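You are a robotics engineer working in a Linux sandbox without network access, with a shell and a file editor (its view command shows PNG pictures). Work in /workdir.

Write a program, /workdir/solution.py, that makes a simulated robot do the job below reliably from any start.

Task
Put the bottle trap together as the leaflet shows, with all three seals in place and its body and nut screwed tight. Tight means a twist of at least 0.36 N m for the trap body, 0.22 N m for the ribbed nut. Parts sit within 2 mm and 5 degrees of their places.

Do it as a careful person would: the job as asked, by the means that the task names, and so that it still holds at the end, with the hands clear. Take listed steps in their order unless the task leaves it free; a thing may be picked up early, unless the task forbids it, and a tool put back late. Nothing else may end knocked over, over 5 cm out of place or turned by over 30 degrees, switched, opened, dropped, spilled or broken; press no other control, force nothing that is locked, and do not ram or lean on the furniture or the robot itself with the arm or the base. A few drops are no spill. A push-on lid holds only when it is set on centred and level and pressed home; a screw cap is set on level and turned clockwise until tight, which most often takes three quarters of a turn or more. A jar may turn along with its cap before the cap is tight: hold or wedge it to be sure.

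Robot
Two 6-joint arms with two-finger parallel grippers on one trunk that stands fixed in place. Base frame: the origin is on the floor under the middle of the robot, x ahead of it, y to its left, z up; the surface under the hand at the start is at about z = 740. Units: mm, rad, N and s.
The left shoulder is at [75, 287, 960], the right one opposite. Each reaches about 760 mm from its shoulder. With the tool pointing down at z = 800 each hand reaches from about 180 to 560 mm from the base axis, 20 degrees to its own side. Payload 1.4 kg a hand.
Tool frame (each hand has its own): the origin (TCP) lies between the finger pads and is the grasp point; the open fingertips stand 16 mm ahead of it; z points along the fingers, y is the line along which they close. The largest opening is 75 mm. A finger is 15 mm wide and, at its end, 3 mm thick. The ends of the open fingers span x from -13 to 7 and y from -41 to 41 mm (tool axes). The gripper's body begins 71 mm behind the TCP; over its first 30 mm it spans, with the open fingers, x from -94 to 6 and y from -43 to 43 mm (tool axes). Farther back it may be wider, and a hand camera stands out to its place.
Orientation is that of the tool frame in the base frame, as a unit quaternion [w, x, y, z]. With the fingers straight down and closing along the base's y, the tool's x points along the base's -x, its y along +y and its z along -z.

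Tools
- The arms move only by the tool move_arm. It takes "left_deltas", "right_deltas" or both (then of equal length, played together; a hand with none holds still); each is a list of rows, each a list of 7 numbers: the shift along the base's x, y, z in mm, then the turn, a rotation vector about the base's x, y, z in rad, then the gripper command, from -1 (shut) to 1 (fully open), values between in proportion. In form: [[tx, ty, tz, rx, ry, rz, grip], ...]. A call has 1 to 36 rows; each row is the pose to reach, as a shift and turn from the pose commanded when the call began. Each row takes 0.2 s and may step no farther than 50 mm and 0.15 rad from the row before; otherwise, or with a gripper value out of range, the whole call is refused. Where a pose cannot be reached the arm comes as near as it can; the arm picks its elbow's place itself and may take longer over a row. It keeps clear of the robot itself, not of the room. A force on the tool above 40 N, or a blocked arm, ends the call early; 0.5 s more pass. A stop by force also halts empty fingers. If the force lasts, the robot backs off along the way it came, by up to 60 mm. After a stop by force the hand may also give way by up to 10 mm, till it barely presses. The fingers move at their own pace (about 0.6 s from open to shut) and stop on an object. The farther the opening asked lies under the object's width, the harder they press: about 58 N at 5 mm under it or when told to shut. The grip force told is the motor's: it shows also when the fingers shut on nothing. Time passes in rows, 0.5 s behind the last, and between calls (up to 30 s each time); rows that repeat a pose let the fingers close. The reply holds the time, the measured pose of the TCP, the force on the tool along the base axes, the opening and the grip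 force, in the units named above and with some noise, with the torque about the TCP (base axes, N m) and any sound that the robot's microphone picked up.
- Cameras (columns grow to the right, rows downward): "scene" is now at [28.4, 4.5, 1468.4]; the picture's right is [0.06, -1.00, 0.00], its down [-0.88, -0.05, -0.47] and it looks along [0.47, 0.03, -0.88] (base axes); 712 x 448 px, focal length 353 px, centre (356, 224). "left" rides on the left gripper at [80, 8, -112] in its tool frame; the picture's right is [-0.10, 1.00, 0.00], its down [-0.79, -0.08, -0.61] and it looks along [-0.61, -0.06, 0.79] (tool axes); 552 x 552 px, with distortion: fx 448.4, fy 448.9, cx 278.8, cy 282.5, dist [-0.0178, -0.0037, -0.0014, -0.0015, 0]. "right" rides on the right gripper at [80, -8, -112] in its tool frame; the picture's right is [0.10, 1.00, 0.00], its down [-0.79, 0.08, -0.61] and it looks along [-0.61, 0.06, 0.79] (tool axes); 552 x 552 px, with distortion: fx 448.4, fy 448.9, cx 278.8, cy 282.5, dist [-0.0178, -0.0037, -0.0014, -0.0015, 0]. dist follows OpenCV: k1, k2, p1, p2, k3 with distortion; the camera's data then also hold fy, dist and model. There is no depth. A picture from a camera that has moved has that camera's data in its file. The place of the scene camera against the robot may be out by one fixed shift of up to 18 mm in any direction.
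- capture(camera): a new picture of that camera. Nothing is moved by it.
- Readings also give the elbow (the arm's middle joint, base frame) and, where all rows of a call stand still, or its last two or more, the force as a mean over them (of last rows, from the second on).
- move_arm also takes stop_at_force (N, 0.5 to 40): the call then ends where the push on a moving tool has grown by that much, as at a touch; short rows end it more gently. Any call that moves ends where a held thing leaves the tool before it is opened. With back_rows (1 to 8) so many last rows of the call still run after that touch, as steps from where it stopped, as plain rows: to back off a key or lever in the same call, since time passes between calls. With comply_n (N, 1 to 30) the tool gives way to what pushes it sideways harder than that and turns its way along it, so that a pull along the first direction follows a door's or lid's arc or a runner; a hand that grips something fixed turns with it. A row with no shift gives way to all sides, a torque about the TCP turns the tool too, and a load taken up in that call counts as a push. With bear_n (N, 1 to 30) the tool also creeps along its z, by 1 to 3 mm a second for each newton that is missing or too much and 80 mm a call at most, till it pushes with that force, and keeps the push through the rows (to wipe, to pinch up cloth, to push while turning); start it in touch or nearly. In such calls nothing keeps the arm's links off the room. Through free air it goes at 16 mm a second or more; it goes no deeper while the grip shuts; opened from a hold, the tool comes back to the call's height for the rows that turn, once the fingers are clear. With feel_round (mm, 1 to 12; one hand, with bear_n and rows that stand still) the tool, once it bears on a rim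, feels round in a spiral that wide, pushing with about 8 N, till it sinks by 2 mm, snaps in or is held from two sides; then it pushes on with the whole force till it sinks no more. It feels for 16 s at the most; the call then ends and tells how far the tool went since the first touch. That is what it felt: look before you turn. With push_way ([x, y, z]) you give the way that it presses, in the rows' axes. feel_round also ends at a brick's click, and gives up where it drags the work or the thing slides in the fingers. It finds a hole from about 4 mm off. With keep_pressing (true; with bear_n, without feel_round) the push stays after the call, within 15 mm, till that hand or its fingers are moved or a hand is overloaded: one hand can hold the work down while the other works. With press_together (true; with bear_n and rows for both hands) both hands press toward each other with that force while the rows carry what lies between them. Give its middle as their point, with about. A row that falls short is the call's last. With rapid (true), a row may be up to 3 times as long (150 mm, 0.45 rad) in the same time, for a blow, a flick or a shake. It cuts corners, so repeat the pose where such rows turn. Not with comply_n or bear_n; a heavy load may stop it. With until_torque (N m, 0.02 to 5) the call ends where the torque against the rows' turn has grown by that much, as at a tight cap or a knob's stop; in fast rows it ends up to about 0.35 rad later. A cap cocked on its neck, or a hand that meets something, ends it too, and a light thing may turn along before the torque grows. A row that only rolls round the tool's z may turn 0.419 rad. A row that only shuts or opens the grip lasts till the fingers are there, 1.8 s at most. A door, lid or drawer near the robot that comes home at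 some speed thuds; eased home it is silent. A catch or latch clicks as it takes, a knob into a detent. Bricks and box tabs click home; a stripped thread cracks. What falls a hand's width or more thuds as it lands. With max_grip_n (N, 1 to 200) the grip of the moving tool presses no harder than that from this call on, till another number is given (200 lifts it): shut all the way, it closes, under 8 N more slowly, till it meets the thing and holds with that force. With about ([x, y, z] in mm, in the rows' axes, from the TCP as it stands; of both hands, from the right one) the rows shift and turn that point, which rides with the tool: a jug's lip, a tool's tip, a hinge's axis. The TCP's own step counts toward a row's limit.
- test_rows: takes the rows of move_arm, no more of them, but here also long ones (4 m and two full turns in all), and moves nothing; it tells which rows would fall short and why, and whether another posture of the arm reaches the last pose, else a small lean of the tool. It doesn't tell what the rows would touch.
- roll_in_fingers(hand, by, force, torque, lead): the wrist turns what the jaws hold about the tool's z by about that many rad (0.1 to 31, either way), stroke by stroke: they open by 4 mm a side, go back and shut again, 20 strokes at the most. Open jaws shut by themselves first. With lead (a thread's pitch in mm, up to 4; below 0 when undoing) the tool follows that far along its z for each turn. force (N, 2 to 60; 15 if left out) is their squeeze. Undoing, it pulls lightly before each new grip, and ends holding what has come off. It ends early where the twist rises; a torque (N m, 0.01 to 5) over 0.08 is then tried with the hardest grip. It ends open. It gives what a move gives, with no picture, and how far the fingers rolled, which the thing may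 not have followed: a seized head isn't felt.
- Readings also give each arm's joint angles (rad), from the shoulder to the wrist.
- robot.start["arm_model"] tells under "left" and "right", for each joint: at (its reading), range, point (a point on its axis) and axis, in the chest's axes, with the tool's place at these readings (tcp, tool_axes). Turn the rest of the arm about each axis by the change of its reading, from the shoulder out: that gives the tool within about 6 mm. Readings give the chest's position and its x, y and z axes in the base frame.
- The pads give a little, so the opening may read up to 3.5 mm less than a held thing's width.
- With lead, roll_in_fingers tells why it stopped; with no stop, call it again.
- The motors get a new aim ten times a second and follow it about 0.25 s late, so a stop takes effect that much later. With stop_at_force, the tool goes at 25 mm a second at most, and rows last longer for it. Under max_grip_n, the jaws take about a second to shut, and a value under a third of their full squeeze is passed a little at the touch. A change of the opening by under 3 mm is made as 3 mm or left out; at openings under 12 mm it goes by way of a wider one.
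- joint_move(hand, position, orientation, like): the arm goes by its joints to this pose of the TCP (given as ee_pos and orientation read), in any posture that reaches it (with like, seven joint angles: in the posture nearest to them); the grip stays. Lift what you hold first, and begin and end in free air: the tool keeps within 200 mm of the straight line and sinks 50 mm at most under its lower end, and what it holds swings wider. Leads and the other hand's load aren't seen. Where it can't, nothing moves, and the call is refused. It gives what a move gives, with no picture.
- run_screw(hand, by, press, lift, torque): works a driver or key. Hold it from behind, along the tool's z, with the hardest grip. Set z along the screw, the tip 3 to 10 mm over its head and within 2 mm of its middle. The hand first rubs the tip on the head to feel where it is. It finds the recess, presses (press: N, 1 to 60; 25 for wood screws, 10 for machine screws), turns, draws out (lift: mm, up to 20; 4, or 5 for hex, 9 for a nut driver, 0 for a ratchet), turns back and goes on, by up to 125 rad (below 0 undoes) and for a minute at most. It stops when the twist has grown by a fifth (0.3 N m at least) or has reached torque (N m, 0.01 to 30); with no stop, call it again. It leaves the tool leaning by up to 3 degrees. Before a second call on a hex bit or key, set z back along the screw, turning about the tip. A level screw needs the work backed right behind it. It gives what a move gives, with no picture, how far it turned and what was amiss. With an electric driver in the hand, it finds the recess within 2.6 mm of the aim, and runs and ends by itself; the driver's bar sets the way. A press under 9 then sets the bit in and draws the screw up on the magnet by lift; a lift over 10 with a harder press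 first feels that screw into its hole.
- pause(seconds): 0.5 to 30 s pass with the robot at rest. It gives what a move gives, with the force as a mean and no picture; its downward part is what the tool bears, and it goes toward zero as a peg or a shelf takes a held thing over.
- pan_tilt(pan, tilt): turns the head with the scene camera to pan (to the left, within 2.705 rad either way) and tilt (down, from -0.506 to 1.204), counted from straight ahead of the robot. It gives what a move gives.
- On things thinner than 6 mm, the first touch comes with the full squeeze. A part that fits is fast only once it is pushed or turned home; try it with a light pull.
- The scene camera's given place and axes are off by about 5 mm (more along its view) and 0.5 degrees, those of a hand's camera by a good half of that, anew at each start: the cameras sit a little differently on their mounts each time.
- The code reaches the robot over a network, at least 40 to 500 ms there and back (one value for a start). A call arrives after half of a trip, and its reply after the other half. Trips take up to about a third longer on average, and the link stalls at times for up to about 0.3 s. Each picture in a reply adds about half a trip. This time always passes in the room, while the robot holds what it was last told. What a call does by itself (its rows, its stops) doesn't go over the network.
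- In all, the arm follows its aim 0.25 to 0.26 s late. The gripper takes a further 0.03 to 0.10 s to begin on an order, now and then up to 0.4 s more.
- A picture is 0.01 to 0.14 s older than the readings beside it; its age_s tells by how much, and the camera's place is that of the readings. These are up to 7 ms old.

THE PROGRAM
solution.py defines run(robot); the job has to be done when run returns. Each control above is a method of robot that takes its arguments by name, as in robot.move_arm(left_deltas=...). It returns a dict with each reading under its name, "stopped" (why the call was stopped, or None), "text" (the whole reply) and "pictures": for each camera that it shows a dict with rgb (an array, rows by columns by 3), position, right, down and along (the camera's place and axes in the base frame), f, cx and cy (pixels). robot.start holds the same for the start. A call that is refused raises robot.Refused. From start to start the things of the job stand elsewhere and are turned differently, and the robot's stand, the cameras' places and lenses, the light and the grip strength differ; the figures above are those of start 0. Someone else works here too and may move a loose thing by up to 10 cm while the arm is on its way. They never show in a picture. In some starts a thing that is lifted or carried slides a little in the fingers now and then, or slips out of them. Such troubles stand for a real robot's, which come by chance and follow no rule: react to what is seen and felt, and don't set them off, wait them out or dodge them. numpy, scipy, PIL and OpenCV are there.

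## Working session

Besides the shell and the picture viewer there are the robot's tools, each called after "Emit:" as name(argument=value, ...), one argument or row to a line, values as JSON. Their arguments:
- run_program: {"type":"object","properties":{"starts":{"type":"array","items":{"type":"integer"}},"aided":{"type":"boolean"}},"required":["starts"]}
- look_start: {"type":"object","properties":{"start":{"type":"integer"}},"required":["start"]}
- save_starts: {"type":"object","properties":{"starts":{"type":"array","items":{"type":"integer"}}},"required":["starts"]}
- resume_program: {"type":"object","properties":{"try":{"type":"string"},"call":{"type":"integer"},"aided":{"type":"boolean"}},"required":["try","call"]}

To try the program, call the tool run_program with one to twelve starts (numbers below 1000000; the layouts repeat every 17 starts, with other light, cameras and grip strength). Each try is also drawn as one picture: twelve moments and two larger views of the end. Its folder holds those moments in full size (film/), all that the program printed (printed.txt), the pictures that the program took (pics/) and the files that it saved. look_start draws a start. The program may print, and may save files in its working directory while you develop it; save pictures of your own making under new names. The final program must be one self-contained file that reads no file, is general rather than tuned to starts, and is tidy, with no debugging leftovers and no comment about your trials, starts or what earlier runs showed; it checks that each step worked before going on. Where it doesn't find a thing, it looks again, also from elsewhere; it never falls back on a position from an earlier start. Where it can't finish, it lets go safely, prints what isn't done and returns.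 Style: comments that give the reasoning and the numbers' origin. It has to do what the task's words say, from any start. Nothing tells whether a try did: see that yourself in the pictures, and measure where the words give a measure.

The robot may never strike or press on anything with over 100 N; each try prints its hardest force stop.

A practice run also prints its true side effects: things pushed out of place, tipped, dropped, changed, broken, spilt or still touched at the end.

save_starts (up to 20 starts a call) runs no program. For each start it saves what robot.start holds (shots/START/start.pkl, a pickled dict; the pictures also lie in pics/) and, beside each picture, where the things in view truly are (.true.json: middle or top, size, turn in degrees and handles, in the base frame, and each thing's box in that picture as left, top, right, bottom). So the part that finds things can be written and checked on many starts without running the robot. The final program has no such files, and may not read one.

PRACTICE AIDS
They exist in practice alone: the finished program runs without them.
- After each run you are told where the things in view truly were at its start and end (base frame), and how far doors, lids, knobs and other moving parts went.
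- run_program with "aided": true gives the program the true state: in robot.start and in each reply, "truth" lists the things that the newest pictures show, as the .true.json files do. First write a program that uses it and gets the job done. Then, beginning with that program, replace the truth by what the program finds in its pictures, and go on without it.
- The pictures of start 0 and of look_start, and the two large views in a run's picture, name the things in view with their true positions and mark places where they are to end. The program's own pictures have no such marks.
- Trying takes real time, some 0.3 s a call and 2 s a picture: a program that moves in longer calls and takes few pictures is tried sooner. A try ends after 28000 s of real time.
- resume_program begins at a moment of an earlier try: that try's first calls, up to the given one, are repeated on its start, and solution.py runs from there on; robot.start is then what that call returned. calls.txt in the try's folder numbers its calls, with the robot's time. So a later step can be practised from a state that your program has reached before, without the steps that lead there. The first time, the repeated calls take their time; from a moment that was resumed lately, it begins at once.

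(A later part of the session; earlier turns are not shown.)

View /workdir/pics/leaf_a.png

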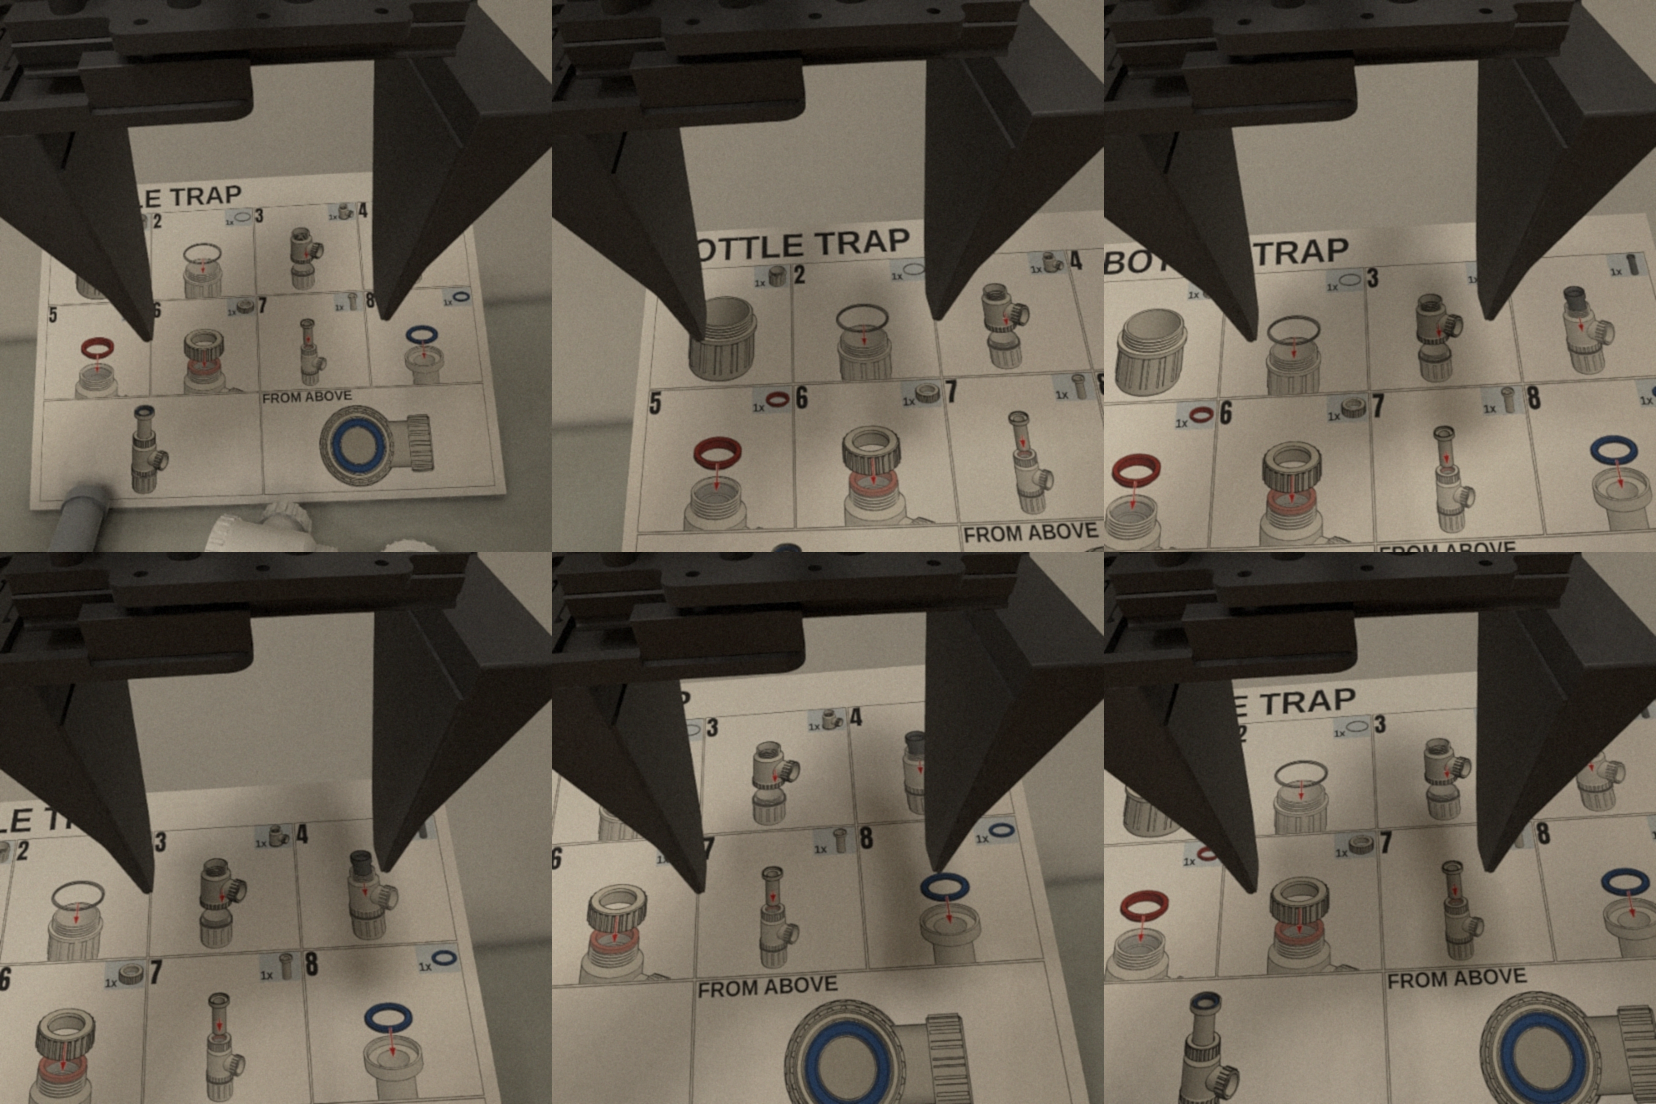

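```bash
cd /workdir; for r in 016 017 019 020; do echo "## $r"; cut -c1-190 runs/${r}_start13/log.txt | head -70; done
```

```text
## 016
[65 107/2]  look left 0.61 0.8 [-0.2  0.  17.3] [ 0.2 -0.1]
[66 107/4]  look right 0.58 0.63 [-0.2  0.1 16.9] [ 0.8 -1.1]
[66 107/4] plan body 0.72 left 60.0
[69 116/16] look 0.43
[70 118/20] settle [ 0.7  1.2 -1. ]
[71 118/21] look 0.44
[72 121/24] settle [ 0.  -0.4  0. ]
[73 122/29] gripped 43.8 53.8
[75 124/36] held 0.45 [-0.9 -0.6 -2.7  0.1  1.5 -1.2]
[75 124/36] TRUTH body [563.0, 287.0, 810.0] tilt 92 yaw -39.0 @75;
[75 124/36] place ease 0.99
[78 134/62]  look left 0.64 0.0 [-0.3  0.7 84.6] [ 0.9 -1. ]
[79 134/65]  look right 0.64 0.0 [-0.3  0.8 84.6] [ 1.  -0.9]
[80 137/69] settle [-0.6 -0.5 -1.8]
[81 137/71]  look left 0.56 0.0 [-0.3 -0.6 76.3] [ 0.3 -0.2]
[82 137/74]  look right 0.62 0.0 [-0.3 -0.5 76.3] [ 0.4 -0.1]
[83 139/77] settle [-0.7 -1.5 -0.7]
[84 141/81] settle [ 0.2  0.6 -0.6]
[85 142/85] settle [-0.4  0.7 -0.4]
[86 144/88] settle [-0.5  0.1 -0. ]
[87 144/90]  look left 0.6 0.0 [-0.5  0.3 72.1] [ 0.1 -0.4]
[88 144/92]  look right 0.64 0.0 [-0.5  0.4 72.1] [ 0.1 -0.3]
[88 144/92] TRUTH cup [362.0, 331.0, 777.0] tilt 0 yaw -40.0 @88; body [374.0, 331.0, 851.0] tilt 2 yaw -3.0 @88;
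[88 144/92] CHECKPOINT
[89 147/95] -3 z 888.91 F [ 0.  -0.7  2.2] M [ 4.  1. -5.] J6 lag -0.0 open 43.8
[89 147/95] [ 0.9 -1.2 66.6]
[90 148/98] -9 z 886.12 F [-0.1  0.3  3. ] M [ 8.  2. -6.] J6 lag 0.4 open 43.8
[90 148/98] [ 0.7 -1.3 63.8]
[91 150/103] -15 z 885.71 F [-0.5 -0.6  3.7] M [19.  4. -8.] J6 lag -0.1 open 43.8
[91 150/103] [ 2.6 -1.9 63.5]
[92 151/106] -21 z 885.33 F [0.5 2.4 6.3] M [24.  8. -3.] J6 lag -0.1 open 43.8
[92 151/106] [ 4.5 -1.7 63.4]
[93 151/108]  look left 0.0 0.47 [ 2.8 -0.1 64.9] [1.4 0.4]
[94 151/111]  look right 0.67 0.0 [-1.   1.  64.9] [1.4 0.4]
[94 151/111] TRUTH cup [363.0, 327.0, 777.0] tilt 1 yaw -37.0 @94; body [377.0, 328.0, 843.0] tilt 1 yaw 0.0 @94;
[98 157/119]  look left 0.68 0.45 [-1.9  1.2 65.3] [ 1.9 -0.8]
[99 157/120]  look right 0.69 0.0 [-2.   1.2 65.3] [ 1.9 -0.8]
[99 157/120] TRUTH cup [363.0, 326.0, 777.0] tilt 0 yaw -37.0 @99; body [376.0, 326.0, 842.0] tilt 0 yaw 1.0 @99;
[99 157/120] CHECKPOINT
## 017
[100 158/2]  look left 0.88 0.64 [-1.   0.7 66. ] [-0.7  0.5]
[101 158/5]  look right 0.74 0.64 [-0.4  0.6 65.2] [-0.4  0.4]
[101 158/5] stroke (16, 8) [ 10.   10.   10.   10.   10.   10.   10.   10.   10.   -1.2 -12.8 -24.8 -37.  -37.3 -25.2 -13.3  -1.9   9.1  10.   10.   10.   10.   10.   10. ]
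[105 170/22] settle [0.1 0.  0.6]
[106 172/27] gripped z 886.5 F [ 0.4 -0.1  1. ] M [-1.  7.  1.] J6 lag 0.0 open 43.4
[106 172/27] CHECKPOINT
[107 174/35] lean 8 z 885.51 F [-1.  -0.4  7.7] M [-4. 11. -2.] J6 lag -0.1 open 43.4
[108 174/37] TRUTH cup [362.0, 326.0, 777.0] tilt 0 yaw -37.0 @108; body [375.0, 326.0, 843.0] tilt 0 yaw 1.0 @108;
[109 177/48] a 29 None z 885.45 F [-2.2 -0.1  6. ] M [-8. -3.  5.] J6 lag -0.9 open 43.4
[110 177/51] TRUTH cup [360.0, 325.0, 777.0] tilt 0 yaw -59.0 @110; body [372.0, 319.0, 842.0] tilt 0 yaw -28.0 @110;
[110 177/51] off axis [-0.4 -0.6 64.1]
[111 180/61] a 57 None z 885.76 F [-2.9  0.5  6.7] M [-2. -8.  4.] J6 lag -0.6 open 43.4
[112 180/63] TRUTH cup [363.0, 329.0, 777.0] tilt 0 yaw -84.0 @112; body [370.0, 317.0, 842.0] tilt 0 yaw -56.0 @112;
[112 180/63] off axis [-0.8  0.9 63.9]
[113 183/76] a 86 None z 885.29 F [-0.9  0.1  6.6] M [0. 3. 4.] J6 lag -0.7 open 43.4
[114 183/78] TRUTH cup [362.0, 327.0, 777.0] tilt 0 yaw -109.0 @114; body [363.0, 314.0, 842.0] tilt 0 yaw -84.0 @114;
[114 183/78] off axis [-1.5 -0.1 64.9]
[115 186/89] a 115 None z 885.91 F [-0.3  0.2  6.5] M [-2.  1.  0.] J6 lag -0.6 open 43.4
[116 186/92] TRUTH cup [363.0, 324.0, 777.0] tilt 0 yaw -126.0 @116; body [357.0, 312.0, 842.0] tilt 0 yaw -114.0 @116;
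[116 186/92] off axis [ 0.5 -1.  65.5]
[117 189/103] a 143 None z 885.83 F [1.6 0.5 7.7] M [-7.  3.  4.] J6 lag -0.3 open 43.4
[118 189/105] TRUTH cup [363.0, 324.0, 777.0] tilt 0 yaw -127.0 @118; body [352.0, 316.0, 842.0] tilt 0 yaw -142.0 @118;
[118 189/105] off axis [ 0.5 -0.7 65.4]
[119 192/117] a 172 None z 885.75 F [1.3 0.6 8.1] M [-10.  -2.   6.] J6 lag -0.6 open 43.4
[120 192/119] TRUTH cup [363.0, 325.0, 777.0] tilt 0 yaw -129.0 @120; body [350.0, 322.0, 842.0] tilt 0 yaw -171.0 @120;
[120 192/119] off axis [ 0.  -0.1 64.9]
[121 195/130] a 201 None z 885.6 F [3.4 0.1 7.7] M [-3.  7.  5.] J6 lag -0.3 open 43.4
[122 195/133] TRUTH cup [364.0, 323.0, 777.0] tilt 0 yaw -141.0 @122; body [351.0, 327.0, 842.0] tilt 0 yaw 160.0 @122;
[122 195/133] off axis [ 1.7 -1.1 64.4]
[123 198/145] a 229 None z 885.28 F [ 1.5 -0.4  8.2] M [-7. -1.  8.] J6 lag -0.6 open 43.4
[124 198/147] TRUTH cup [363.0, 322.0, 777.0] tilt 0 yaw -148.0 @124; body [354.0, 332.0, 841.0] tilt 0 yaw 131.0 @124;
[124 198/147] off axis [ 2.1 -1.5 64.8]
[124 198/147] CHECKPOINT
## 019
[158 254/10]  look right 0.51 0.66 [ 1.3 -1.5 62.4] [ 0.  -1.6]
[159 254/14]  look left 0.57 0.52 [ 0.1 -1.2 62.6] [-0.1 -0.9]
[162 264/41]  look right 0.54 0.68 [ 1.2 -1.5 62.4] [ 0.1 -1.6]
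[163 264/45]  look left None 0.55 [ 0.1 -1.  62.6] [-0.2 -0.9]
[163 264/45] TRUTH cup [420.0, -76.0, 924.0] tilt 63 yaw 34.0 @163; body [383.0, -28.0, 943.0] tilt 63 yaw 73.0 @163;
[163 264/45] CHECKPOINT
[164 268/52] a 17 None tq [ 8.3 -3.8] lag -0.9 B [-0.1  0.1 -0.   0.1 -0.2 -0.5] FA [-0.8  0.  -0.3] FB [ 0.  -0.1 -0.1]
[165 270/57] a 34 None tq [ 5.  -7.9] lag -0.7 B [-0.1  0.1 -0.   0.1 -0.2 -0.6] FA [ 0.5 -1.6  0.1] FB [-0.8  0.7 -0.1]
[166 270/59]  look right 0.54 0.6 [ 1.2 -1.5 62.2] [-0.5 -1.6]
[167 270/63]  look left None 0.6 [-0.3 -0.9 62.4] [-0.2 -1.1]
[167 270/63] TRUTH cup [421.0, -77.0, 923.0] tilt 63 yaw 34.0 @167; body [389.0, -28.0, 948.0] tilt 63 yaw 53.0 @167;
[167 270/63] CHECKPOINT
[168 273/71] a 52 None tq [ 9.6 -7.9] lag -1.1 B [-0.1  0.1 -0.2  0.3 -0.1 -0.9] FA [ 0.4 -0.9 -0.2] FB [-0.5  1.2  0.1]
[169 275/78] a 69 None tq [ 7.  -5.7] lag -0.7 B [-0.1  0.2 -0.2  0.3 -0.2 -1.1] FA [ 0.7 -0.7  0.1] FB [-0.1  0.7  0.4]
[170 277/83] a 86 None tq [10.1 -6. ] lag -0.9 B [-0.1  0.1 -0.   0.1 -0.2 -1. ] FA [ 1.1 -0.6  0.3] FB [-0.8  0.9 -0. ]
[171 277/86]  look right 0.52 0.59 [-0.3 -1.3 62.9] [ 0.3 -1.4]
[172 277/90]  look left None 0.54 [-0.2 -1.1 62.8] [ 0.6 -1.2]
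[172 277/90] TRUTH cup [420.0, -77.0, 923.0] tilt 64 yaw 34.0 @172; body [391.0, -32.0, 957.0] tilt 64 yaw 28.0 @172;
[172 277/90] CHECKPOINT
[173 280/95] a 103 None tq [ 9.3 -7.6] lag -0.7 B [-0.2  0.1 -0.   0.1 -0.2 -1. ] FA [0.  0.6 0.2] FB [-0.2  0.4 -0.2]
[174 282/98] a 120 None tq [ 7.3 -6.6] lag -0.8 B [-0.1  0.  -0.   0.1 -0.  -1. ] FA [-0.6  0.8  0.1] FB [-0.4  0.9  0.1]
[175 283/101] a 138 None tq [ 9.6 -7.9] lag -1.0 B [-0.2 -0.   0.1 -0.1  0.2 -1.1] FA [ 0.6 -0.8  0.2] FB [-0.4  0.7  0.4]
[176 283/102]  look right 0.54 0.45 [-0.3 -1.2 62.5] [-0.3 -1.3]
[177 283/105]  look left 0.81 0.72 [ 1.  -1.4 62.3] [-0.7 -1.1]
[177 283/105] TRUTH cup [420.0, -76.0, 924.0] tilt 63 yaw 34.0 @177; body [386.0, -40.0, 964.0] tilt 63 yaw -38.0 @177;
[177 283/105] CHECKPOINT
[178 287/111] a 155 None tq [  6.8 -11.7] lag -0.9 B [-0.2  0.1 -0.1  0.1  0.3 -1.2] FA [0.1 1.4 0.6] FB [0.1 0.  0.2]
[179 288/116] a 172 None tq [  7.8 -10.5] lag -1.1 B [-0.2  0.1 -0.   0.   0.4 -1.2] FA [-0.1  0.7  0.7] FB [-0.5  0.2  0.1]
[180 290/120] a 189 None tq [ 6.2 -4.8] lag -0.8 B [-0.2  0.2 -0.3  0.3  0.2 -1.2] FA [0.5 0.7 1. ] FB [-0.2  0.5  0.2]
[181 290/122]  look right 0.58 0.46 [ 0.3 -0.3 61.8] [0.1 0.2]
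[182 290/125]  look left None 0.55 [-0.4 -0.3 61.8] [ 0.3 -0.3]
[182 290/125] TRUTH cup [419.0, -75.0, 924.0] tilt 63 yaw 34.0 @182; body [377.0, -47.0, 960.0] tilt 63 yaw -113.0 @182;
[182 290/125] CHECKPOINT
[183 293/131] a 206 None tq [ 6.7 -5.8] lag -0.8 B [-0.2  0.1 -0.1  0.1  0.2 -1.2] FA [-0.7 -0.1  0.8] FB [-0.4  0.8 -0. ]
[184 295/137] a 223 None tq [  8.2 -10.6] lag -0.9 B [-0.2  0.1 -0.1  0.1  0.4 -1.2] FA [ 0.7 -0.9  0.5] FB [-0.4  0.4  0.1]
[187 297/146]  look right 0.54 0.48 [ 1.8 -1.8 60.3] [-0.7 -1.8]
[188 297/150]  look left None 0.57 [-0.1 -0.9 60.6] [-0.4 -1.1]
[191 308/181]  look right 0.55 0.46 [-0.4  0.2 62.1] [-0.3  0.4]
[192 308/184]  look left None 0.49 [-0.5  0.3 62.1] [-0.2 -0.2]
[192 308/184] TRUTH cup [419.0, -75.0, 923.0] tilt 63 yaw 34.0 @192; body [372.0, -47.0, 952.0] tilt 63 yaw -131.0 @192;
[192 308/184] CHECKPOINT
[193 312/192] a 17 None tq [ 8.3 -4.2] lag -0.4 B [-0.1 -0.  -0.1  0.2  0.1 -0.6] FA [-0.9  0.2 -2.4] FB [-0.6  0.1  0.2]
[194 314/199] a 34 None tq [ 5.5 -4.5] lag -0.4 B [-0.1 -0.  -0.1  0.2  0.1 -0.7] FA [-0.8 -0.5 -2.1] FB [-0.1  0.3  0. ]
[195 315/205] a 52 None tq [ 7.5 -7.5] lag -0.5 B [-0.1 -0.  -0.   0.1  0.2 -0.9] FA [ 0.9  0.9 -2.5] FB [-0.2  0.4  0. ]
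[196 315/207]  look right 0.54 0.57 [ 0.3 -0.5 60.9] [-1.  -0.4]
[197 315/211]  look left None 0.48 [-0.5 -0.1 61. ] [-0.7 -0.7]
[197 315/211] TRUTH cup [420.0, -76.0, 923.0] tilt 63 yaw 34.0 @197; body [372.0, -42.0, 943.0] tilt 63 yaw -158.0 @197;
[197 315/211] CHECKPOINT
[198 319/218] a 69 None tq [ 4.9 -4.4] lag -0.3 B [-0.1 -0.  -0.1  0.2  0.2 -0.9] FA [-0.8  1.4 -2.5] FB [-0.4  0.4  0.1]
[199 320/223] a 86 None tq [ 7.2 -4.8] lag -0.6 B [-0.1 -0.  -0.1  0.2  0.3 -0.7] FA [ 1.   0.2 -2.1] FB [-0.5  0.1 -0. ]
[200 322/227] a 103 None tq [ 6.  -6.9] lag -0.5 B [-0.2 -0.1  0.   0.   0.4 -0.7] FA [-1.   2.  -2.8] FB [-0.2  0.1  0.2]
[201 322/229]  look right 0.54 0.66 [ 1.  -1.2 59.8] [-1.4 -1. ]
[202 322/232]  look left None 0.41 [ 0.3 -0.8 59.9] [-1.1 -0.9]
[202 322/232] TRUTH cup [419.0, -76.0, 923.0] tilt 63 yaw 35.0 @202; body [378.0, -33.0, 939.0] tilt 63 yaw 124.0 @202;
[202 322/232] CHECKPOINT
[203 325/240] a 120 None tq [12.  -6.9] lag -0.7 B [-0.2 -0.1  0.1 -0.1  0.4 -0.4] FA [-0.1  0.6 -1.2] FB [-0.8  0.5  0.2]
[204 327/246] a 125 None tq [12.6 -8.2] lag -0.8 B [-0.3  0.1 -0.3  0.3  0.5 -0.8] FA [-0.1 -0.1 -0.9] FB [-0.6  0.7  0. ]
[205 329/249] a 129 None tq [ 7.2 -8.7] lag -0.5 B [-0.3  0.1 -0.3  0.3  0.5 -0.8] FA [ 0.5  0.6 -0.4] FB [-0.7  0.6  0.2]
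[206 329/251]  look right 0.52 0.63 [ 1.2 -1.3 59.5] [-1.4 -1.2]
[207 329/253]  look left None 0.41 [ 1.2 -1.3 59.5] [-1.1 -0.9]
[207 329/253] TRUTH cup [418.0, -75.0, 924.0] tilt 63 yaw 35.0 @207; body [381.0, -29.0, 941.0] tilt 63 yaw 83.0 @207;
[207 329/253] CHECKPOINT
[208 332/259] a 147 None tq [ 5.6 -8.9] lag -0.8 B [-0.3 -0.  -0.2  0.2  0.7 -0.7] FA [ 1.4 -0.1  0.2] FB [-0.7  0.4  0.1]
[209 334/263] a 164 None tq [ 9.2 -5.8] lag -1.2 B [-0.3 -0.1 -0.  -0.   0.7 -0.4] FA [ 0.7  0.7 -0.2] FB [-1.  -0.   0.5]
[210 336/266] a 181 None tq [ 45.2 -30.7] lag -3.1 B [-0.3  0.  -0.1  0.6  0.6 -0.3] FA [1.5 0.3 1.2] FB [-1.1  0.4  0.3]
[211 336/268]  look right 0.55 0.59 [ 1.  -1.1 59.3] [-1.9 -0.7]
[212 336/271]  look left None 0.49 [ 0.2 -1.  59.4] [-1.3 -0.5]
[212 336/271] TRUTH cup [419.0, -74.0, 924.0] tilt 63 yaw 35.0 @212; body [389.0, -27.0, 950.0] tilt 63 yaw 51.0 @212;
[212 336/271] CHECKPOINT
[213 339/275] a 186 None tq [ 59.3 -51.4] lag -4.2 B [-0.3 -0.  -0.1  1.2  0.9 -0.2] FA [ 1.7 -2.1 -0.3] FB [-1.1  0.6  0. ]
## 020
[217 343/8]  z 971.04 F [ 0.7  0.3 -0.6] M [-11.   4.  -4.] J6 lag -0.4 open 43.8
[217 343/8]  z 928.38 F [-2.2  0.1 -0.4] M [ 7. -8. -2.] J6 lag -0.1 open 54.6
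[220 346/21]  look right 0.58 0.63 [ 0.2  0.2 59.4] [0.2 0.1]
[221 346/26]  look left None 0.49 [ 0.3  0.2 59.4] [0.2 0.1]
[222 351/37] place ease 1.0
[225 357/58]  z 883.02 F [ 0.  -0.9 -1.3] M [2. 1. 4.] J6 lag -0.1 open 43.8
[226 358/62]  z 880.4 F [ 1.1 -0.1  1.8] M [-1.  7.  1.] J6 lag -0.0 open 43.8
[230 363/73] TRUTH cup [368.0, 309.0, 777.0] tilt 0 yaw 50.0 @230; body [370.0, 322.0, 836.0] tilt 0 yaw 80.0 @230;
[230 363/73] [366.  314.3 837.6] [ 0.1 -0.5 57. ]
[230 363/73] CHECKPOINT
[230 363/73] plan tube 0.87 left -30.0
[232 367/80] look 0.47
[233 369/83] settle [-1.7  0.9  0.3]
[234 369/84] look 0.56
[235 372/88] settle [-0.1  0.1  0.6]
[236 373/91] gripped 36.8 26.7
[238 375/97] held 0.5 [-0.6 -0.4 -0.1 -0.5  0.6  0.1]
[238 375/97] TRUTH tube [541.0, 111.0, 818.0] tilt 1 yaw 164.0 @238;
[238 375/97] place ease 1.0
[241 383/118]  look left None 0.53 [ -0.3  -0.4 115.6] [-0.3  0.4]
[242 383/121]  look right 0.64 0.76 [  0.3  -0.6 116.7] [-0.3  0.2]
[243 386/125] settle [-0.3  0.4  1.3]
[244 386/127]  look left 0.64 0.55 [ 0.6  0.2 96.1] [-0.4 -0.2]
[245 386/130]  look right 0.68 0.71 [ 0.7  0.4 96.3] [-0.2 -0.3]
[246 389/135] settle [-0.5  1.3  0.7]
[247 389/137]  look left 0.62 0.51 [ 1.   0.8 84.6] [-0.1 -0.2]
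[248 389/140]  look right 0.69 0.76 [ 1.1  0.9 84.9] [ 0.  -0.2]
[249 392/144] settle [0.3 0.9 1.5]
[250 394/149] settle [ 0.4 -0.2 -0.7]
[251 395/153] settle [ 0.8 -0.4  1.6]
[252 397/156] settle [-0.5 -0.  -0.5]
[253 397/158]  look left 0.61 0.5 [ 0.4  0.6 76.4] [-0. -0.]
[254 397/161]  look right 0.67 0.77 [ 0.5  0.5 76.4] [ 0.1 -0.1]
[254 397/161] TRUTH body [370.0, 322.0, 836.0] tilt 0 yaw 80.0 @254; tube [368.0, 309.0, 912.0] tilt 1 yaw -179.0 @254;
[254 397/161] CHECKPOINT
[255 400/164] 70 z 964.74 F [0.5 1.6 0.3] M [-2.  0. -1.] J6 lag 0.2 open 36.8
[255 400/164] [ 0.2 -0.6 70.   0.1 -0. ]
[256 401/168] 62 z 956.53 F [ 0.8 -0.2 -0.1] M [0. 1. 3.] J6 lag 0.1 open 36.8
[256 401/168] [-0.3 -0.4 61.8  0.1 -0. ]
[257 403/172] 50 z 943.83 F [-0.6  0.5  1.6] M [0. 6. 0.] J6 lag -0.0 open 36.8
[257 403/172] [-0.9  0.2 49.1  0.1  0.1]
[258 405/179] 30 z 924.19 F [0.3 0.3 0.7] M [ 1. -1.  1.] J6 lag -0.1 open 36.8
[258 405/179] [-0.3  0.3 29.5  0.1  0. ]
[259 407/184] 10 z 903.44 F [-0.2 -0.3  1.2] M [1. 6. 0.] J6 lag -0.1 open 36.8
[259 407/184] [-0.7  0.3  8.8  0.1  0. ]
[260 408/190] 0 z 894.71 F [-0.7  0.8  1. ] M [ 0.  5. -3.] J6 lag -0.2 open 36.8
[260 408/190] [-0.8 -0.5 -0.   0.2 -0.3]
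[261 408/193]  look left 0.62 0.48 [-0.5 -0.1  1.3] [-0.3  1.9]
[262 408/197]  look right 0.61 0.59 [-0.5 -0.7  0.5] [-0.  1.]
[262 408/197] TRUTH body [371.0, 322.0, 837.0] tilt 0 yaw 80.0 @262; tube [369.0, 308.0, 836.0] tilt 1 yaw -179.0 @262;
[262 408/197] CHECKPOINT
```

```bash
cd /workdir; for d in runs/027_*; do echo $d $(tail -1 $d/log.txt); done; ps aux --sort=-%mem | head -8 | cut -c1-200; nproc; free -m; cat runs/027_start23/log.txt | cut -c1-200
```

```text
runs/027_start17 [27 67/108] MEM 260.39 CPU 23.15
runs/027_start19 [17 45/87] MEM 256.02 CPU 21.6
runs/027_start20 [31 74/122] MEM 258.54 CPU 29.55
runs/027_start23 [28 75/140] MEM 259.58 CPU 38.6
runs/027_start24 [40 88/146] MEM 259.18 CPU 32.35
runs/027_start25 [11 28/58] MEM 203.04 CPU 12.17
runs/027_start31 [17 56/82] MEM 242.38 CPU 22.32
runs/027_start32 [15 42/90] MEM 258.58 CPU 23.12
runs/027_start33 [24 63/117] MEM 257.32 CPU 29.01
USER       PID %CPU %MEM    VSZ   RSS TTY      STAT START   TIME COMMAND
root         1  0.3  0.3  66476 13900 ?        S<Ll 10:24   0:56 /process_api --firecracker-init --addr 0.0.0.0:2024 --max-ws-buffer-size 32768 --block-local-connections --log-vsock-port 5002 --contro
agent    24605  0.0  0.1   7112  4196 ?        R    15:00   0:00 ps aux --sort=-%mem
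agent      446  0.0  0.0   5948  3416 ?        Ss   10:24   0:00 bash /dev/fd/3
agent    24607  0.0  0.0   7696  3360 ?        S    15:00   0:00 cut -c1-200
agent    24606  0.0  0.0   7696  3268 ?        S    15:00   0:00 head -8
agent    24593  0.0  0.0   5948  3180 ?        S    15:00   0:00 bash /dev/fd/3
2
               total        used        free      shared  buff/cache   available
Mem:            3984         335        3678          13         187        3648
Swap:              0           0           0
[5 6/7] snapshot [-278.7 -115.9   15. ] 370 203 left
[7 13/20] snapshot [ 2.2 84.4 15. ] 370 136 right
[7 13/27] found cone 0.88 [104.5 -50.1  15.7] [ 0.2 -0.3 10. ] [(0.55, 'cup'), (0.46, 'pipe'), (0.43, 'seal')]
[9 20/33] snapshot [-32.6  17.9  25.5] 260 101 right
[12 30/51] snapshot [-38.9 144.7   4.5] 260 96 left
[12 30/67] found nut 0.68 [-38.3 141.2   6.2] [ 3.3 -0.2  9.4] [(0.64, 'cup'), (0.43, 'seal'), (0.42, 'body')]
[12 30/67] found cup 0.64 [-34.9  18.8  24.8] [ 0. -0. 10.] [(0.43, 'seal'), (0.42, 'body'), (0.35, 'body')]
[14 36/74] snapshot [ 205.  -113.7   15. ] 370 81 right
[14 36/84] found washer 0.91 [194.8 -47.8   7.9] [-0.2  0.  10. ] [(0.43, 'tube'), (0.43, 'seal'), (0.42, 'body')]
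[16 43/91] snapshot [325.   47.8  15. ] 370 35 right
[18 48/98] snapshot [-355.    85.7   15. ] 370 23 left
[20 55/108] snapshot [ -34.8 -193.    15. ] 370 11 left
[20 55/113] found seal 0.89 [-114.5  -51.3   12.7] [ 0.1 -0.  10. ] [(0.76, 'pipe'), (0.46, 'tube'), (0.45, 'tube')]
[20 55/113] found pipe 0.76 [  -6.7 -125.9   41.2] [-0.1  0.  10. ] [(0.46, 'tube'), (0.45, 'tube'), (0.42, 'body')]
[22 60/118] snapshot [ 285.5 -193.    15. ] 370 3 right
[24 66/125] snapshot [-354.2 -194.2   15. ] 370 0 left
[26 70/131] snapshot [211.9  79.   47.8] 260 0 right
[26 70/132] found tube 0.49 [211.8  79.   47.8] [ 0.3 -0.  10. ] [(0.42, 'body'), (0.41, 'body'), (0.3, 'tube')]
[28 75/138] snapshot [-298.4   84.8   31.5] 260 0 left
[28 75/140] found body 0.38 [-293.7   81.9   26.1] [-5.4 -8.4  1. ] [(0.36, 'body')]
[28 75/140] CHECKPOINT
[28 75/140] ERR cup [-0.9  1.6  0. ] tilt 0 vs 0 axis 0
[28 75/140] ERR seal [-0.  -0.2 -2. ] tilt 0 vs 0 axis 0
[28 75/140] ERR body [ 3.8 -3.   6.1] tilt 85 vs 107 axis 168
[28 75/140] ERR tube [ 0.8 -1.2  0.5] tilt 0 vs 0 axis 0
[28 75/140] ERR cone [-1.2 -0.5 -0.2] tilt 0 vs 0 axis 0
[28 75/140] ERR nut [ 2.1  0.1 -1.8] tilt 19 vs 19 axis 31
[28 75/140] ERR pipe [-0.3  0.6  0.4] tilt 0 vs 0 axis 0
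[28 75/140] ERR washer [-0.1  1.1 -2. ] tilt 0 vs 0 axis 0
[28 75/140] MEM 259.58 CPU 38.6
```

```bash
cd /workdir; for r in 022 023 024; do echo "## $r"; cut -c1-190 runs/${r}_start13/log.txt | grep -v settle | head -75; done
```

```text
## 022
[299 464/0] plan nut 1.0 left 0.0
[302 474/10] look 0.58
[304 477/13] look 0.58
[308 484/23] gripped 52.8 32.2
[310 486/29] held 0.59 [-0.1 -0.8 -1.  -0.9  0.2 -0.3]
[310 486/29] TRUTH nut [496.0, 45.0, 781.0] tilt 1 yaw 168.0 @310;
[310 486/29] place ease 1.0
[313 494/49]  look left 0.64 0.51 [-2.5 -1.4 77.5] [-0.2  0.1]
[314 494/51]  look right 0.61 0.61 [-3.2 -1.6 79.1] [-0.2  0.2]
[316 497/55]  look left 0.61 0.53 [-1.1 -0.6 64.1] [0.2 0.2]
[317 497/57]  look right 0.58 0.68 [-1.3 -0.7 64.3] [0.2 0.2]
[319 500/61]  look left 0.63 0.54 [-0.7  0.2 56.6] [ 0.3 -0.1]
[320 500/63]  look right 0.6 0.62 [-0.7  0.1 56.7] [ 0.3 -0.1]
[320 500/63] TRUTH body [371.0, 322.0, 836.0] tilt 0 yaw 80.0 @320; nut [368.0, 307.0, 893.0] tilt 1 yaw -159.0 @320;
[320 500/63] CHECKPOINT
[321 502/67] 52 z 900.16 F [1.  0.7 0.7] M [-2.  5. -2.] J6 lag -0.2 open 52.8
[321 502/67] [-0.1 -0.  52.1 -0.1  0.1]
[322 504/70] 47 z 896.06 F [0.5 1.1 2.3] M [1. 5. 1.] J6 lag -0.3 open 52.8
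[322 504/70] [-0.6  0.1 48.  -0.2  0.2]
[323 505/73] 42 z 893.67 F [0.4 0.3 5. ] M [16.  8.  4.] J6 lag -0.2 open 52.8
[323 505/73] [ 0.1  0.9 45.6 -0.1  0.1]
[324 505/75]  look left 0.68 0.53 [ 1.1  0.  45.3] [-0.3  0.3]
[325 505/78]  look right 0.61 0.53 [ 1.  -0.  45.7] [-0.3  0.2]
[325 505/78] TRUTH body [369.0, 321.0, 836.0] tilt 0 yaw 80.0 @325; nut [367.0, 308.0, 883.0] tilt 1 yaw -159.0 @325;
[329 511/88]  look left 0.65 0.52 [ 1.1  0.5 43.4] [-0.7 -1.1]
[330 511/90]  look right 0.62 0.6 [ 0.3  0.1 45.8] [-0.5 -0.2]
[330 511/90] TRUTH body [369.0, 320.0, 836.0] tilt 0 yaw 80.0 @330; cone [366.0, 307.0, 877.0] tilt 0 yaw 140.0 @330; nut [367.0, 307.0, 882.0] tilt 0 yaw -159.0 @330;
[330 511/90] CHECKPOINT
[330 511/90] stroke (17, 19) [-30.1 -18.2  -6.6   4.6  10.   10.   10.   10.   10.   10.   10.   10.   10.   10.   10.   10.   10.   10.   10.    3.3  -8.1 -19.9 -32.  -42.3]
[337 526/108] gripped z 893.98 F [-1.9  0.1  0.7] M [ 4. -4. -2.] J6 lag -0.5 open 52.5
[337 526/108] CHECKPOINT
[338 528/114] lean z 893.2 F [-0.2 -0.2  5.7] M [ 3. -6.  0.] J6 lag 0.2 open 52.5
[339 530/124] a 46 None z 893.04 F [-2.9 -0.7  4.9] M [ 0. -1.  3.] J6 lag -0.8 open 52.5
[340 530/126] TRUTH body [371.0, 319.0, 836.0] tilt 0 yaw 75.0 @340; nut [367.0, 306.0, 882.0] tilt 0 yaw 156.0 @340;
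[340 530/126] off axis [ 1.2 -0.2 44.1  0.   0.2]
[341 534/137] a 92 None z 893.08 F [-0.9 -0.5  4.9] M [3. 3. 5.] J6 lag -0.6 open 52.5
[342 534/139] TRUTH body [370.0, 318.0, 836.0] tilt 0 yaw 68.0 @342; nut [365.0, 306.0, 882.0] tilt 0 yaw 110.0 @342;
[342 534/139] off axis [ 0.6 -0.9 44.   1.2  0.6]
[343 537/149] a 138 None z 892.77 F [-0.5  0.1  5.4] M [ 1. -5.  6.] J6 lag -0.3 open 52.5
[344 537/151] TRUTH body [370.0, 319.0, 836.0] tilt 0 yaw 56.0 @344; nut [363.0, 308.0, 881.0] tilt 0 yaw 64.0 @344;
[344 537/151] off axis [ 0.5 -1.3 43.8  0.9  0.6]
[345 541/162] a 183 None z 892.53 F [0.7 0.8 5.5] M [-3. -3.  2.] J6 lag -0.6 open 52.5
[346 541/164] TRUTH body [373.0, 321.0, 836.0] tilt 0 yaw 47.0 @346; nut [364.0, 312.0, 881.0] tilt 0 yaw 18.0 @346;
[346 541/164] off axis [ 0.2 -1.2 43.3 -0.4  0.2]
[347 544/170] a 229 None z 892.03 F [1.2 0.8 5.2] M [-6.  0.  5.] J6 lag -0.5 open 52.5
[348 544/172] TRUTH body [375.0, 321.0, 836.0] tilt 0 yaw 43.0 @348; nut [365.0, 312.0, 881.0] tilt 0 yaw -28.0 @348;
[348 544/172] off axis [-1.4 -1.2 42.4  0.6  0.9]
[348 544/172] CHECKPOINT
[351 547/186] TRUTH body [373.0, 321.0, 841.0] tilt 1 yaw 43.0 @351; nut [364.0, 312.0, 885.0] tilt 1 yaw -28.0 @351;
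[351 547/186] CHECKPOINT
## 023
[353 549/9] station 0.53 [420. -80. 940.] [-0.6  0.6  0.4]
[356 559/48]  look right 0.77 None [  0.4  -1.2 102.3] [0.3 0. ]
[357 559/52]  look left 0.65 0.52 [  0.5  -1.3 102.2] [0.4 0. ]
[359 563/61]  look right 0.75 None [  0.2  -1.4 102.1] [ 0.2 -0.1]
[360 563/64]  look left 0.64 0.54 [  0.3  -1.5 102.1] [ 0.2 -0.2]
[362 568/76] A z 975.75 F [ 0.1  0.3 -0.5] M [ 8. 12.  0.] J6 lag 0.5 open 52.5
[362 568/76] B z 924.86 F [-0.4 -0.3  0.9] M [2. 0. 3.] J6 lag -0.2 open 54.9
[363 568/78]  look right 0.56 None [-1.1 -1.2 42.6] [-0.4  0.1]
[364 568/81]  look left 0.49 0.53 [-1.8 -1.1 42. ] [0.1 1.2]
[364 568/81] CHECKPOINT
[366 590/141] stroke 220.02 210.14 None [ 5.6 -4.1] [-0.5  1.2 40.1 -0.4  0.7]
[367 590/143]  look right 0.56 None [-0.6  0.4 40.1] [-0.5  0.1]
[368 590/146]  look left 0.61 0.51 [ 1.5  0.  39.1] [-1.2  0.4]
[368 590/146] TRUTH nut [351.0, -12.0, 970.0] tilt 60 yaw -103.0 @368; body [366.0, -45.0, 945.0] tilt 60 yaw -145.0 @368;
[376 624/243] stroke 233.77 224.86 None [ 7.3 -1.5] [-2.5  0.1 40.2  0.1 -0.1]
[377 624/245]  look right 0.52 None [-2.9  0.  39.7] [ 0.2 -0.3]
[378 624/248]  look left 0.55 0.49 [ 1.3 -0.3 37.6] [-1.   1.3]
[378 624/248] TRUTH nut [353.0, -11.0, 969.0] tilt 59 yaw 43.0 @378; body [367.0, -44.0, 945.0] tilt 59 yaw -146.0 @378;
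[386 658/349] stroke 233.77 224.6 None [ 6.5 -4.1] [-2.4 -2.  37.8 -0.3  0.4]
[387 658/351]  look right 0.53 None [-2.5 -1.7 37.7] [-0.3  0.4]
[388 658/355]  look left 0.65 0.5 [ 1.2 -0.7 35.7] [-1.4  0.1]
[388 658/355] TRUTH nut [352.0, -12.0, 965.0] tilt 60 yaw -171.0 @388; body [364.0, -44.0, 942.0] tilt 60 yaw -145.0 @388;
   TEXT 395 ['stopped in row 9 (left hand): the torque grew by the amount asked; the commanded pose is now the measured one']
[395 675/410] stroke 233.77 26.83 stopped in row 9 (left hand): the torque grew by the amount asked; the commanded pose is now the measured one [-5.5  3.5] [-3.1 -0.9 35.3  0.1  0.1]
[396 675/412]  look right 0.56 None [-2.9 -0.9 35.5] [0.  0.1]
[397 675/415]  look left 0.5 0.5 [-2.9 -0.6 35. ] [0.3 0.1]
[397 675/415] TRUTH nut [352.0, -14.0, 964.0] tilt 60 yaw 152.0 @397; body [365.0, -45.0, 941.0] tilt 60 yaw -145.0 @397;
[397 675/415] CHECKPOINT
[398 678/423] a 2.3 None tq [ 21.1 -14.6] lag -1.8 FA [-1.1  1.3  0.1] FB [-0.2  0.4  0.1]
[399 680/428] a 4.6 None tq [ 31.4 -19.8] lag -2.5 FA [-1.8  1.2  0.4] FB [ 0.3 -0.2  0.2]
[400 681/433] a 6.9 None tq [ 40.5 -31. ] lag -2.7 FA [-1.5  0.3 -0. ] FB [-0.1  0.3 -0. ]
[400 681/433] CHECKPOINT
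[401 682/438] a 9.2 None tq [ 43.5 -34.4] lag -3.6 FA [-1.4  0.4  0.1] FB [0.3 0.4 0.2]
[401 682/438] CHECKPOINT
[402 684/442] a 11.5 None tq [ 53.7 -41.3] lag -4.1 FA [-0.4  0.3  0.3] FB [-0.4  0.7 -0.2]
[402 684/442] CHECKPOINT
[403 685/446] a 13.8 None tq [ 54.8 -47.5] lag -4.0 FA [-0.4  0.3  0.1] FB [-0.5  0.7 -0.1]
[403 685/446] CHECKPOINT
[404 686/450] a 16.0 None tq [ 59.5 -56.6] lag -4.7 FA [-0.4  0.7 -0.6] FB [-0.5  0.8  0.1]
[405 688/456] a 18.3 None tq [ 68.8 -60.9] lag -5.3 FA [-0.1  0.5  0.1] FB [-0.5  0.6  0.2]
[406 689/461] a 20.6 None tq [ 78.6 -65.5] lag -5.4 FA [-0.1  0.7 -0.9] FB [-0.6  0.5  0.1]
[407 690/465] a 22.9 None tq [ 88.8 -77. ] lag -6.2 FA [ 1.3 -0.9 -1.1] FB [-1.2  1.6  0.1]
[408 692/472] a 25.2 None tq [ 93.2 -82.5] lag -6.4 FA [ 1.3 -0.7 -0.5] FB [-1.4  0.9 -0.1]
[409 693/478] a 27.5 None tq [ 99.1 -86.1] lag -6.9 FA [ 0.9 -0.1 -1.5] FB [-1.   0.8 -0.2]
[410 695/482] a 29.8 None tq [106.4 -95.7] lag -7.3 FA [ 0.3  0.2 -1.8] FB [-0.6  0.9  0. ]
[411 695/484]  look right 0.48 None [-0.7  0.9 34.9] [-0.3 -0.2]
[412 695/489]  look left 0.0 0.47 [-2.   0.3 34.8] [0.2 0. ]
[412 695/489] TRUTH nut [359.0, -12.0, 968.0] tilt 60 yaw 114.0 @412; body [373.0, -42.0, 944.0] tilt 60 yaw -148.0 @412; cup [420.0, -72.0, 920.0] tilt 60 yaw -166.0 @412;
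## 024
[406 688/15]  look right 0.57 None [-0.  -0.  38.4] [-0. -0.]
[407 688/18]  look left 0.48 0.0 [-0.  -0.  38.4] [-0. -0.]
[411 701/46]  z 888.06 F [-0.1 -0.1  0.9] M [-1. -1. -1.] J6 lag -0.7 open 52.8
[412 702/49]  z 885.67 F [ 2.1 -1.4  2.7] M [-3. 10.  6.] J6 lag -0.4 open 52.8
[416 706/56] TRUTH nut [367.0, 308.0, 875.0] tilt 0 yaw 22.0 @416; body [367.0, 321.0, 836.0] tilt 0 yaw 90.0 @416;
[416 706/56] [365.1 311.  836.6] [ 0.8 -0.8 57. ]
[416 706/56] CHECKPOINT
[416 706/56] plan pipe 0.8 left -45.0
[418 710/59] look 0.66
[422 716/63] look 0.62
[424 720/67] gripped 47.2 26.0
[426 722/71] held 0.62 [ 0.3 -0.1  0.6 -0.5 -0.1 -0. ]
[426 722/71] TRUTH pipe [576.0, -30.0, 810.0] tilt 0 yaw 153.0 @426;
[426 722/71] place ease 1.0
[429 730/81]  look left None 0.67 [ -1.4   1.3 113.9] [ 0.3 -0. ]
[430 730/83]  look right 0.71 0.69 [ -1.6   1.5 114.5] [-0.3 -0.7]
[433 735/88]  look left None 0.68 [-0.1  0.3 98. ] [ 0.1 -0.4]
[434 735/90]  look right 0.71 0.64 [ 0.1  0.6 98.1] [ 0.1 -0.5]
[436 737/92]  look left None 0.69 [ 0.1  0.5 93.1] [ 0.1 -0.3]
[437 737/94]  look right 0.69 0.67 [ 0.1  0.6 93. ] [ 0.1 -0.3]
[437 737/94] TRUTH body [367.0, 321.0, 836.0] tilt 0 yaw 90.0 @437; pipe [367.0, 308.0, 929.0] tilt 0 yaw 160.0 @437;
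[437 737/94] CHECKPOINT
[438 740/96] 86 z 967.16 F [3.5 2.  2.3] M [ 0.  7. -4.] J6 lag -0.3 open 47.2
[438 740/96] [-0.7 -0.3 87.2  0.   0.1]
[439 741/98] 80 z 959.47 F [-0.3  0.8  1.4] M [-2. -1.  1.] J6 lag -0.4 open 47.2
[439 741/98] [-0.8  0.5 79.5  0.   0.1]
[440 742/101] 74 z 954.2 F [-0.9 -0.7  0.5] M [-4. -2. -1.] J6 lag -0.3 open 47.2
[440 742/101] [ 0.2  0.  74.3  0.  -0. ]
[441 744/103] 68 z 950.46 F [0.  1.2 2.8] M [ 2. 12.  3.] J6 lag -0.3 open 47.2
[441 744/103] [ 0.3 -2.8 70.6  0.   0.5]
[442 744/104]  look left None 0.69 [ 0.6 -2.9 70.6] [-0.   0.5]
[443 744/107]  look right 0.0 0.69 [ 0.6 -3.  70.5] [-0.1  0.3]
[443 744/107] TRUTH body [369.0, 321.0, 837.0] tilt 1 yaw 90.0 @443; pipe [370.0, 308.0, 906.0] tilt 0 yaw 160.0 @443;
[443 744/107] CHECKPOINT
[444 747/113] f 4 z 949.6 F [-0.2  0.1  2.2] M [ 3. -8.  1.] J6 lag -0.0 open 47.2
[444 747/113] [-0.2 -0.4 69.6  0.3 -0. ]
[445 747/114] TRUTH body [368.0, 321.0, 836.0] tilt 0 yaw 90.0 @445; pipe [368.0, 309.0, 906.0] tilt 0 yaw 161.0 @445;
[445 747/114] CHECKPOINT
[446 750/120] f 8 z 948.99 F [-1.  -0.7  6.5] M [ 5. -7.  1.] J6 lag 0.1 open 47.2
[446 750/120] [ 1.2  0.1 69.3  0.2 -0.2]
[447 750/121] TRUTH body [368.0, 321.0, 836.0] tilt 0 yaw 90.0 @447; pipe [369.0, 309.0, 906.0] tilt 0 yaw 161.0 @447;
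[447 750/121] CHECKPOINT
[448 752/127] f 12 z 947.77 F [ 1.6  0.6 11.4] M [-2.  1. -4.] J6 lag 0.3 open 47.2
[448 752/127] [ 0.5  2.1 68.3  0.1 -0.4]
[449 752/129] TRUTH body [367.0, 321.0, 836.0] tilt 0 yaw 90.0 @449; pipe [368.0, 309.0, 906.0] tilt 0 yaw 161.0 @449;
[449 752/129] CHECKPOINT
[450 755/135] f 16 z 946.93 F [ 2.3  0.4 14.5] M [-1. -2. -4.] J6 lag 0.2 open 47.2
[450 755/135] [ 0.4  0.9 68.2  0.1 -0.4]
[451 755/136] TRUTH body [367.0, 321.0, 836.0] tilt 0 yaw 90.0 @451; pipe [367.0, 308.0, 906.0] tilt 0 yaw 161.0 @451;
[451 755/136] CHECKPOINT
[452 758/142] f 20 z 944.21 F [ 0.8 -0.2 16.8] M [-8. -9. -3.] J6 lag 0.2 open 47.2
[452 758/142] [ 0.3  1.4 66.5  0.3 -0.7]
[453 758/143] TRUTH body [366.0, 321.0, 836.0] tilt 0 yaw 90.0 @453; pipe [367.0, 308.0, 906.0] tilt 0 yaw 161.0 @453;
[453 758/143] CHECKPOINT
[454 760/149] f 25 z 940.53 F [ 0.3 -0.3 23.3] M [ -4. -21.  -3.] J6 lag 0.4 open 47.2
[454 760/149] [ 0.5  2.7 62.8  0.4 -1. ]
[455 760/151] TRUTH body [367.0, 321.0, 836.0] tilt 0 yaw 90.0 @455; pipe [367.0, 308.0, 906.0] tilt 0 yaw 161.0 @455;
[455 760/151] CHECKPOINT
```

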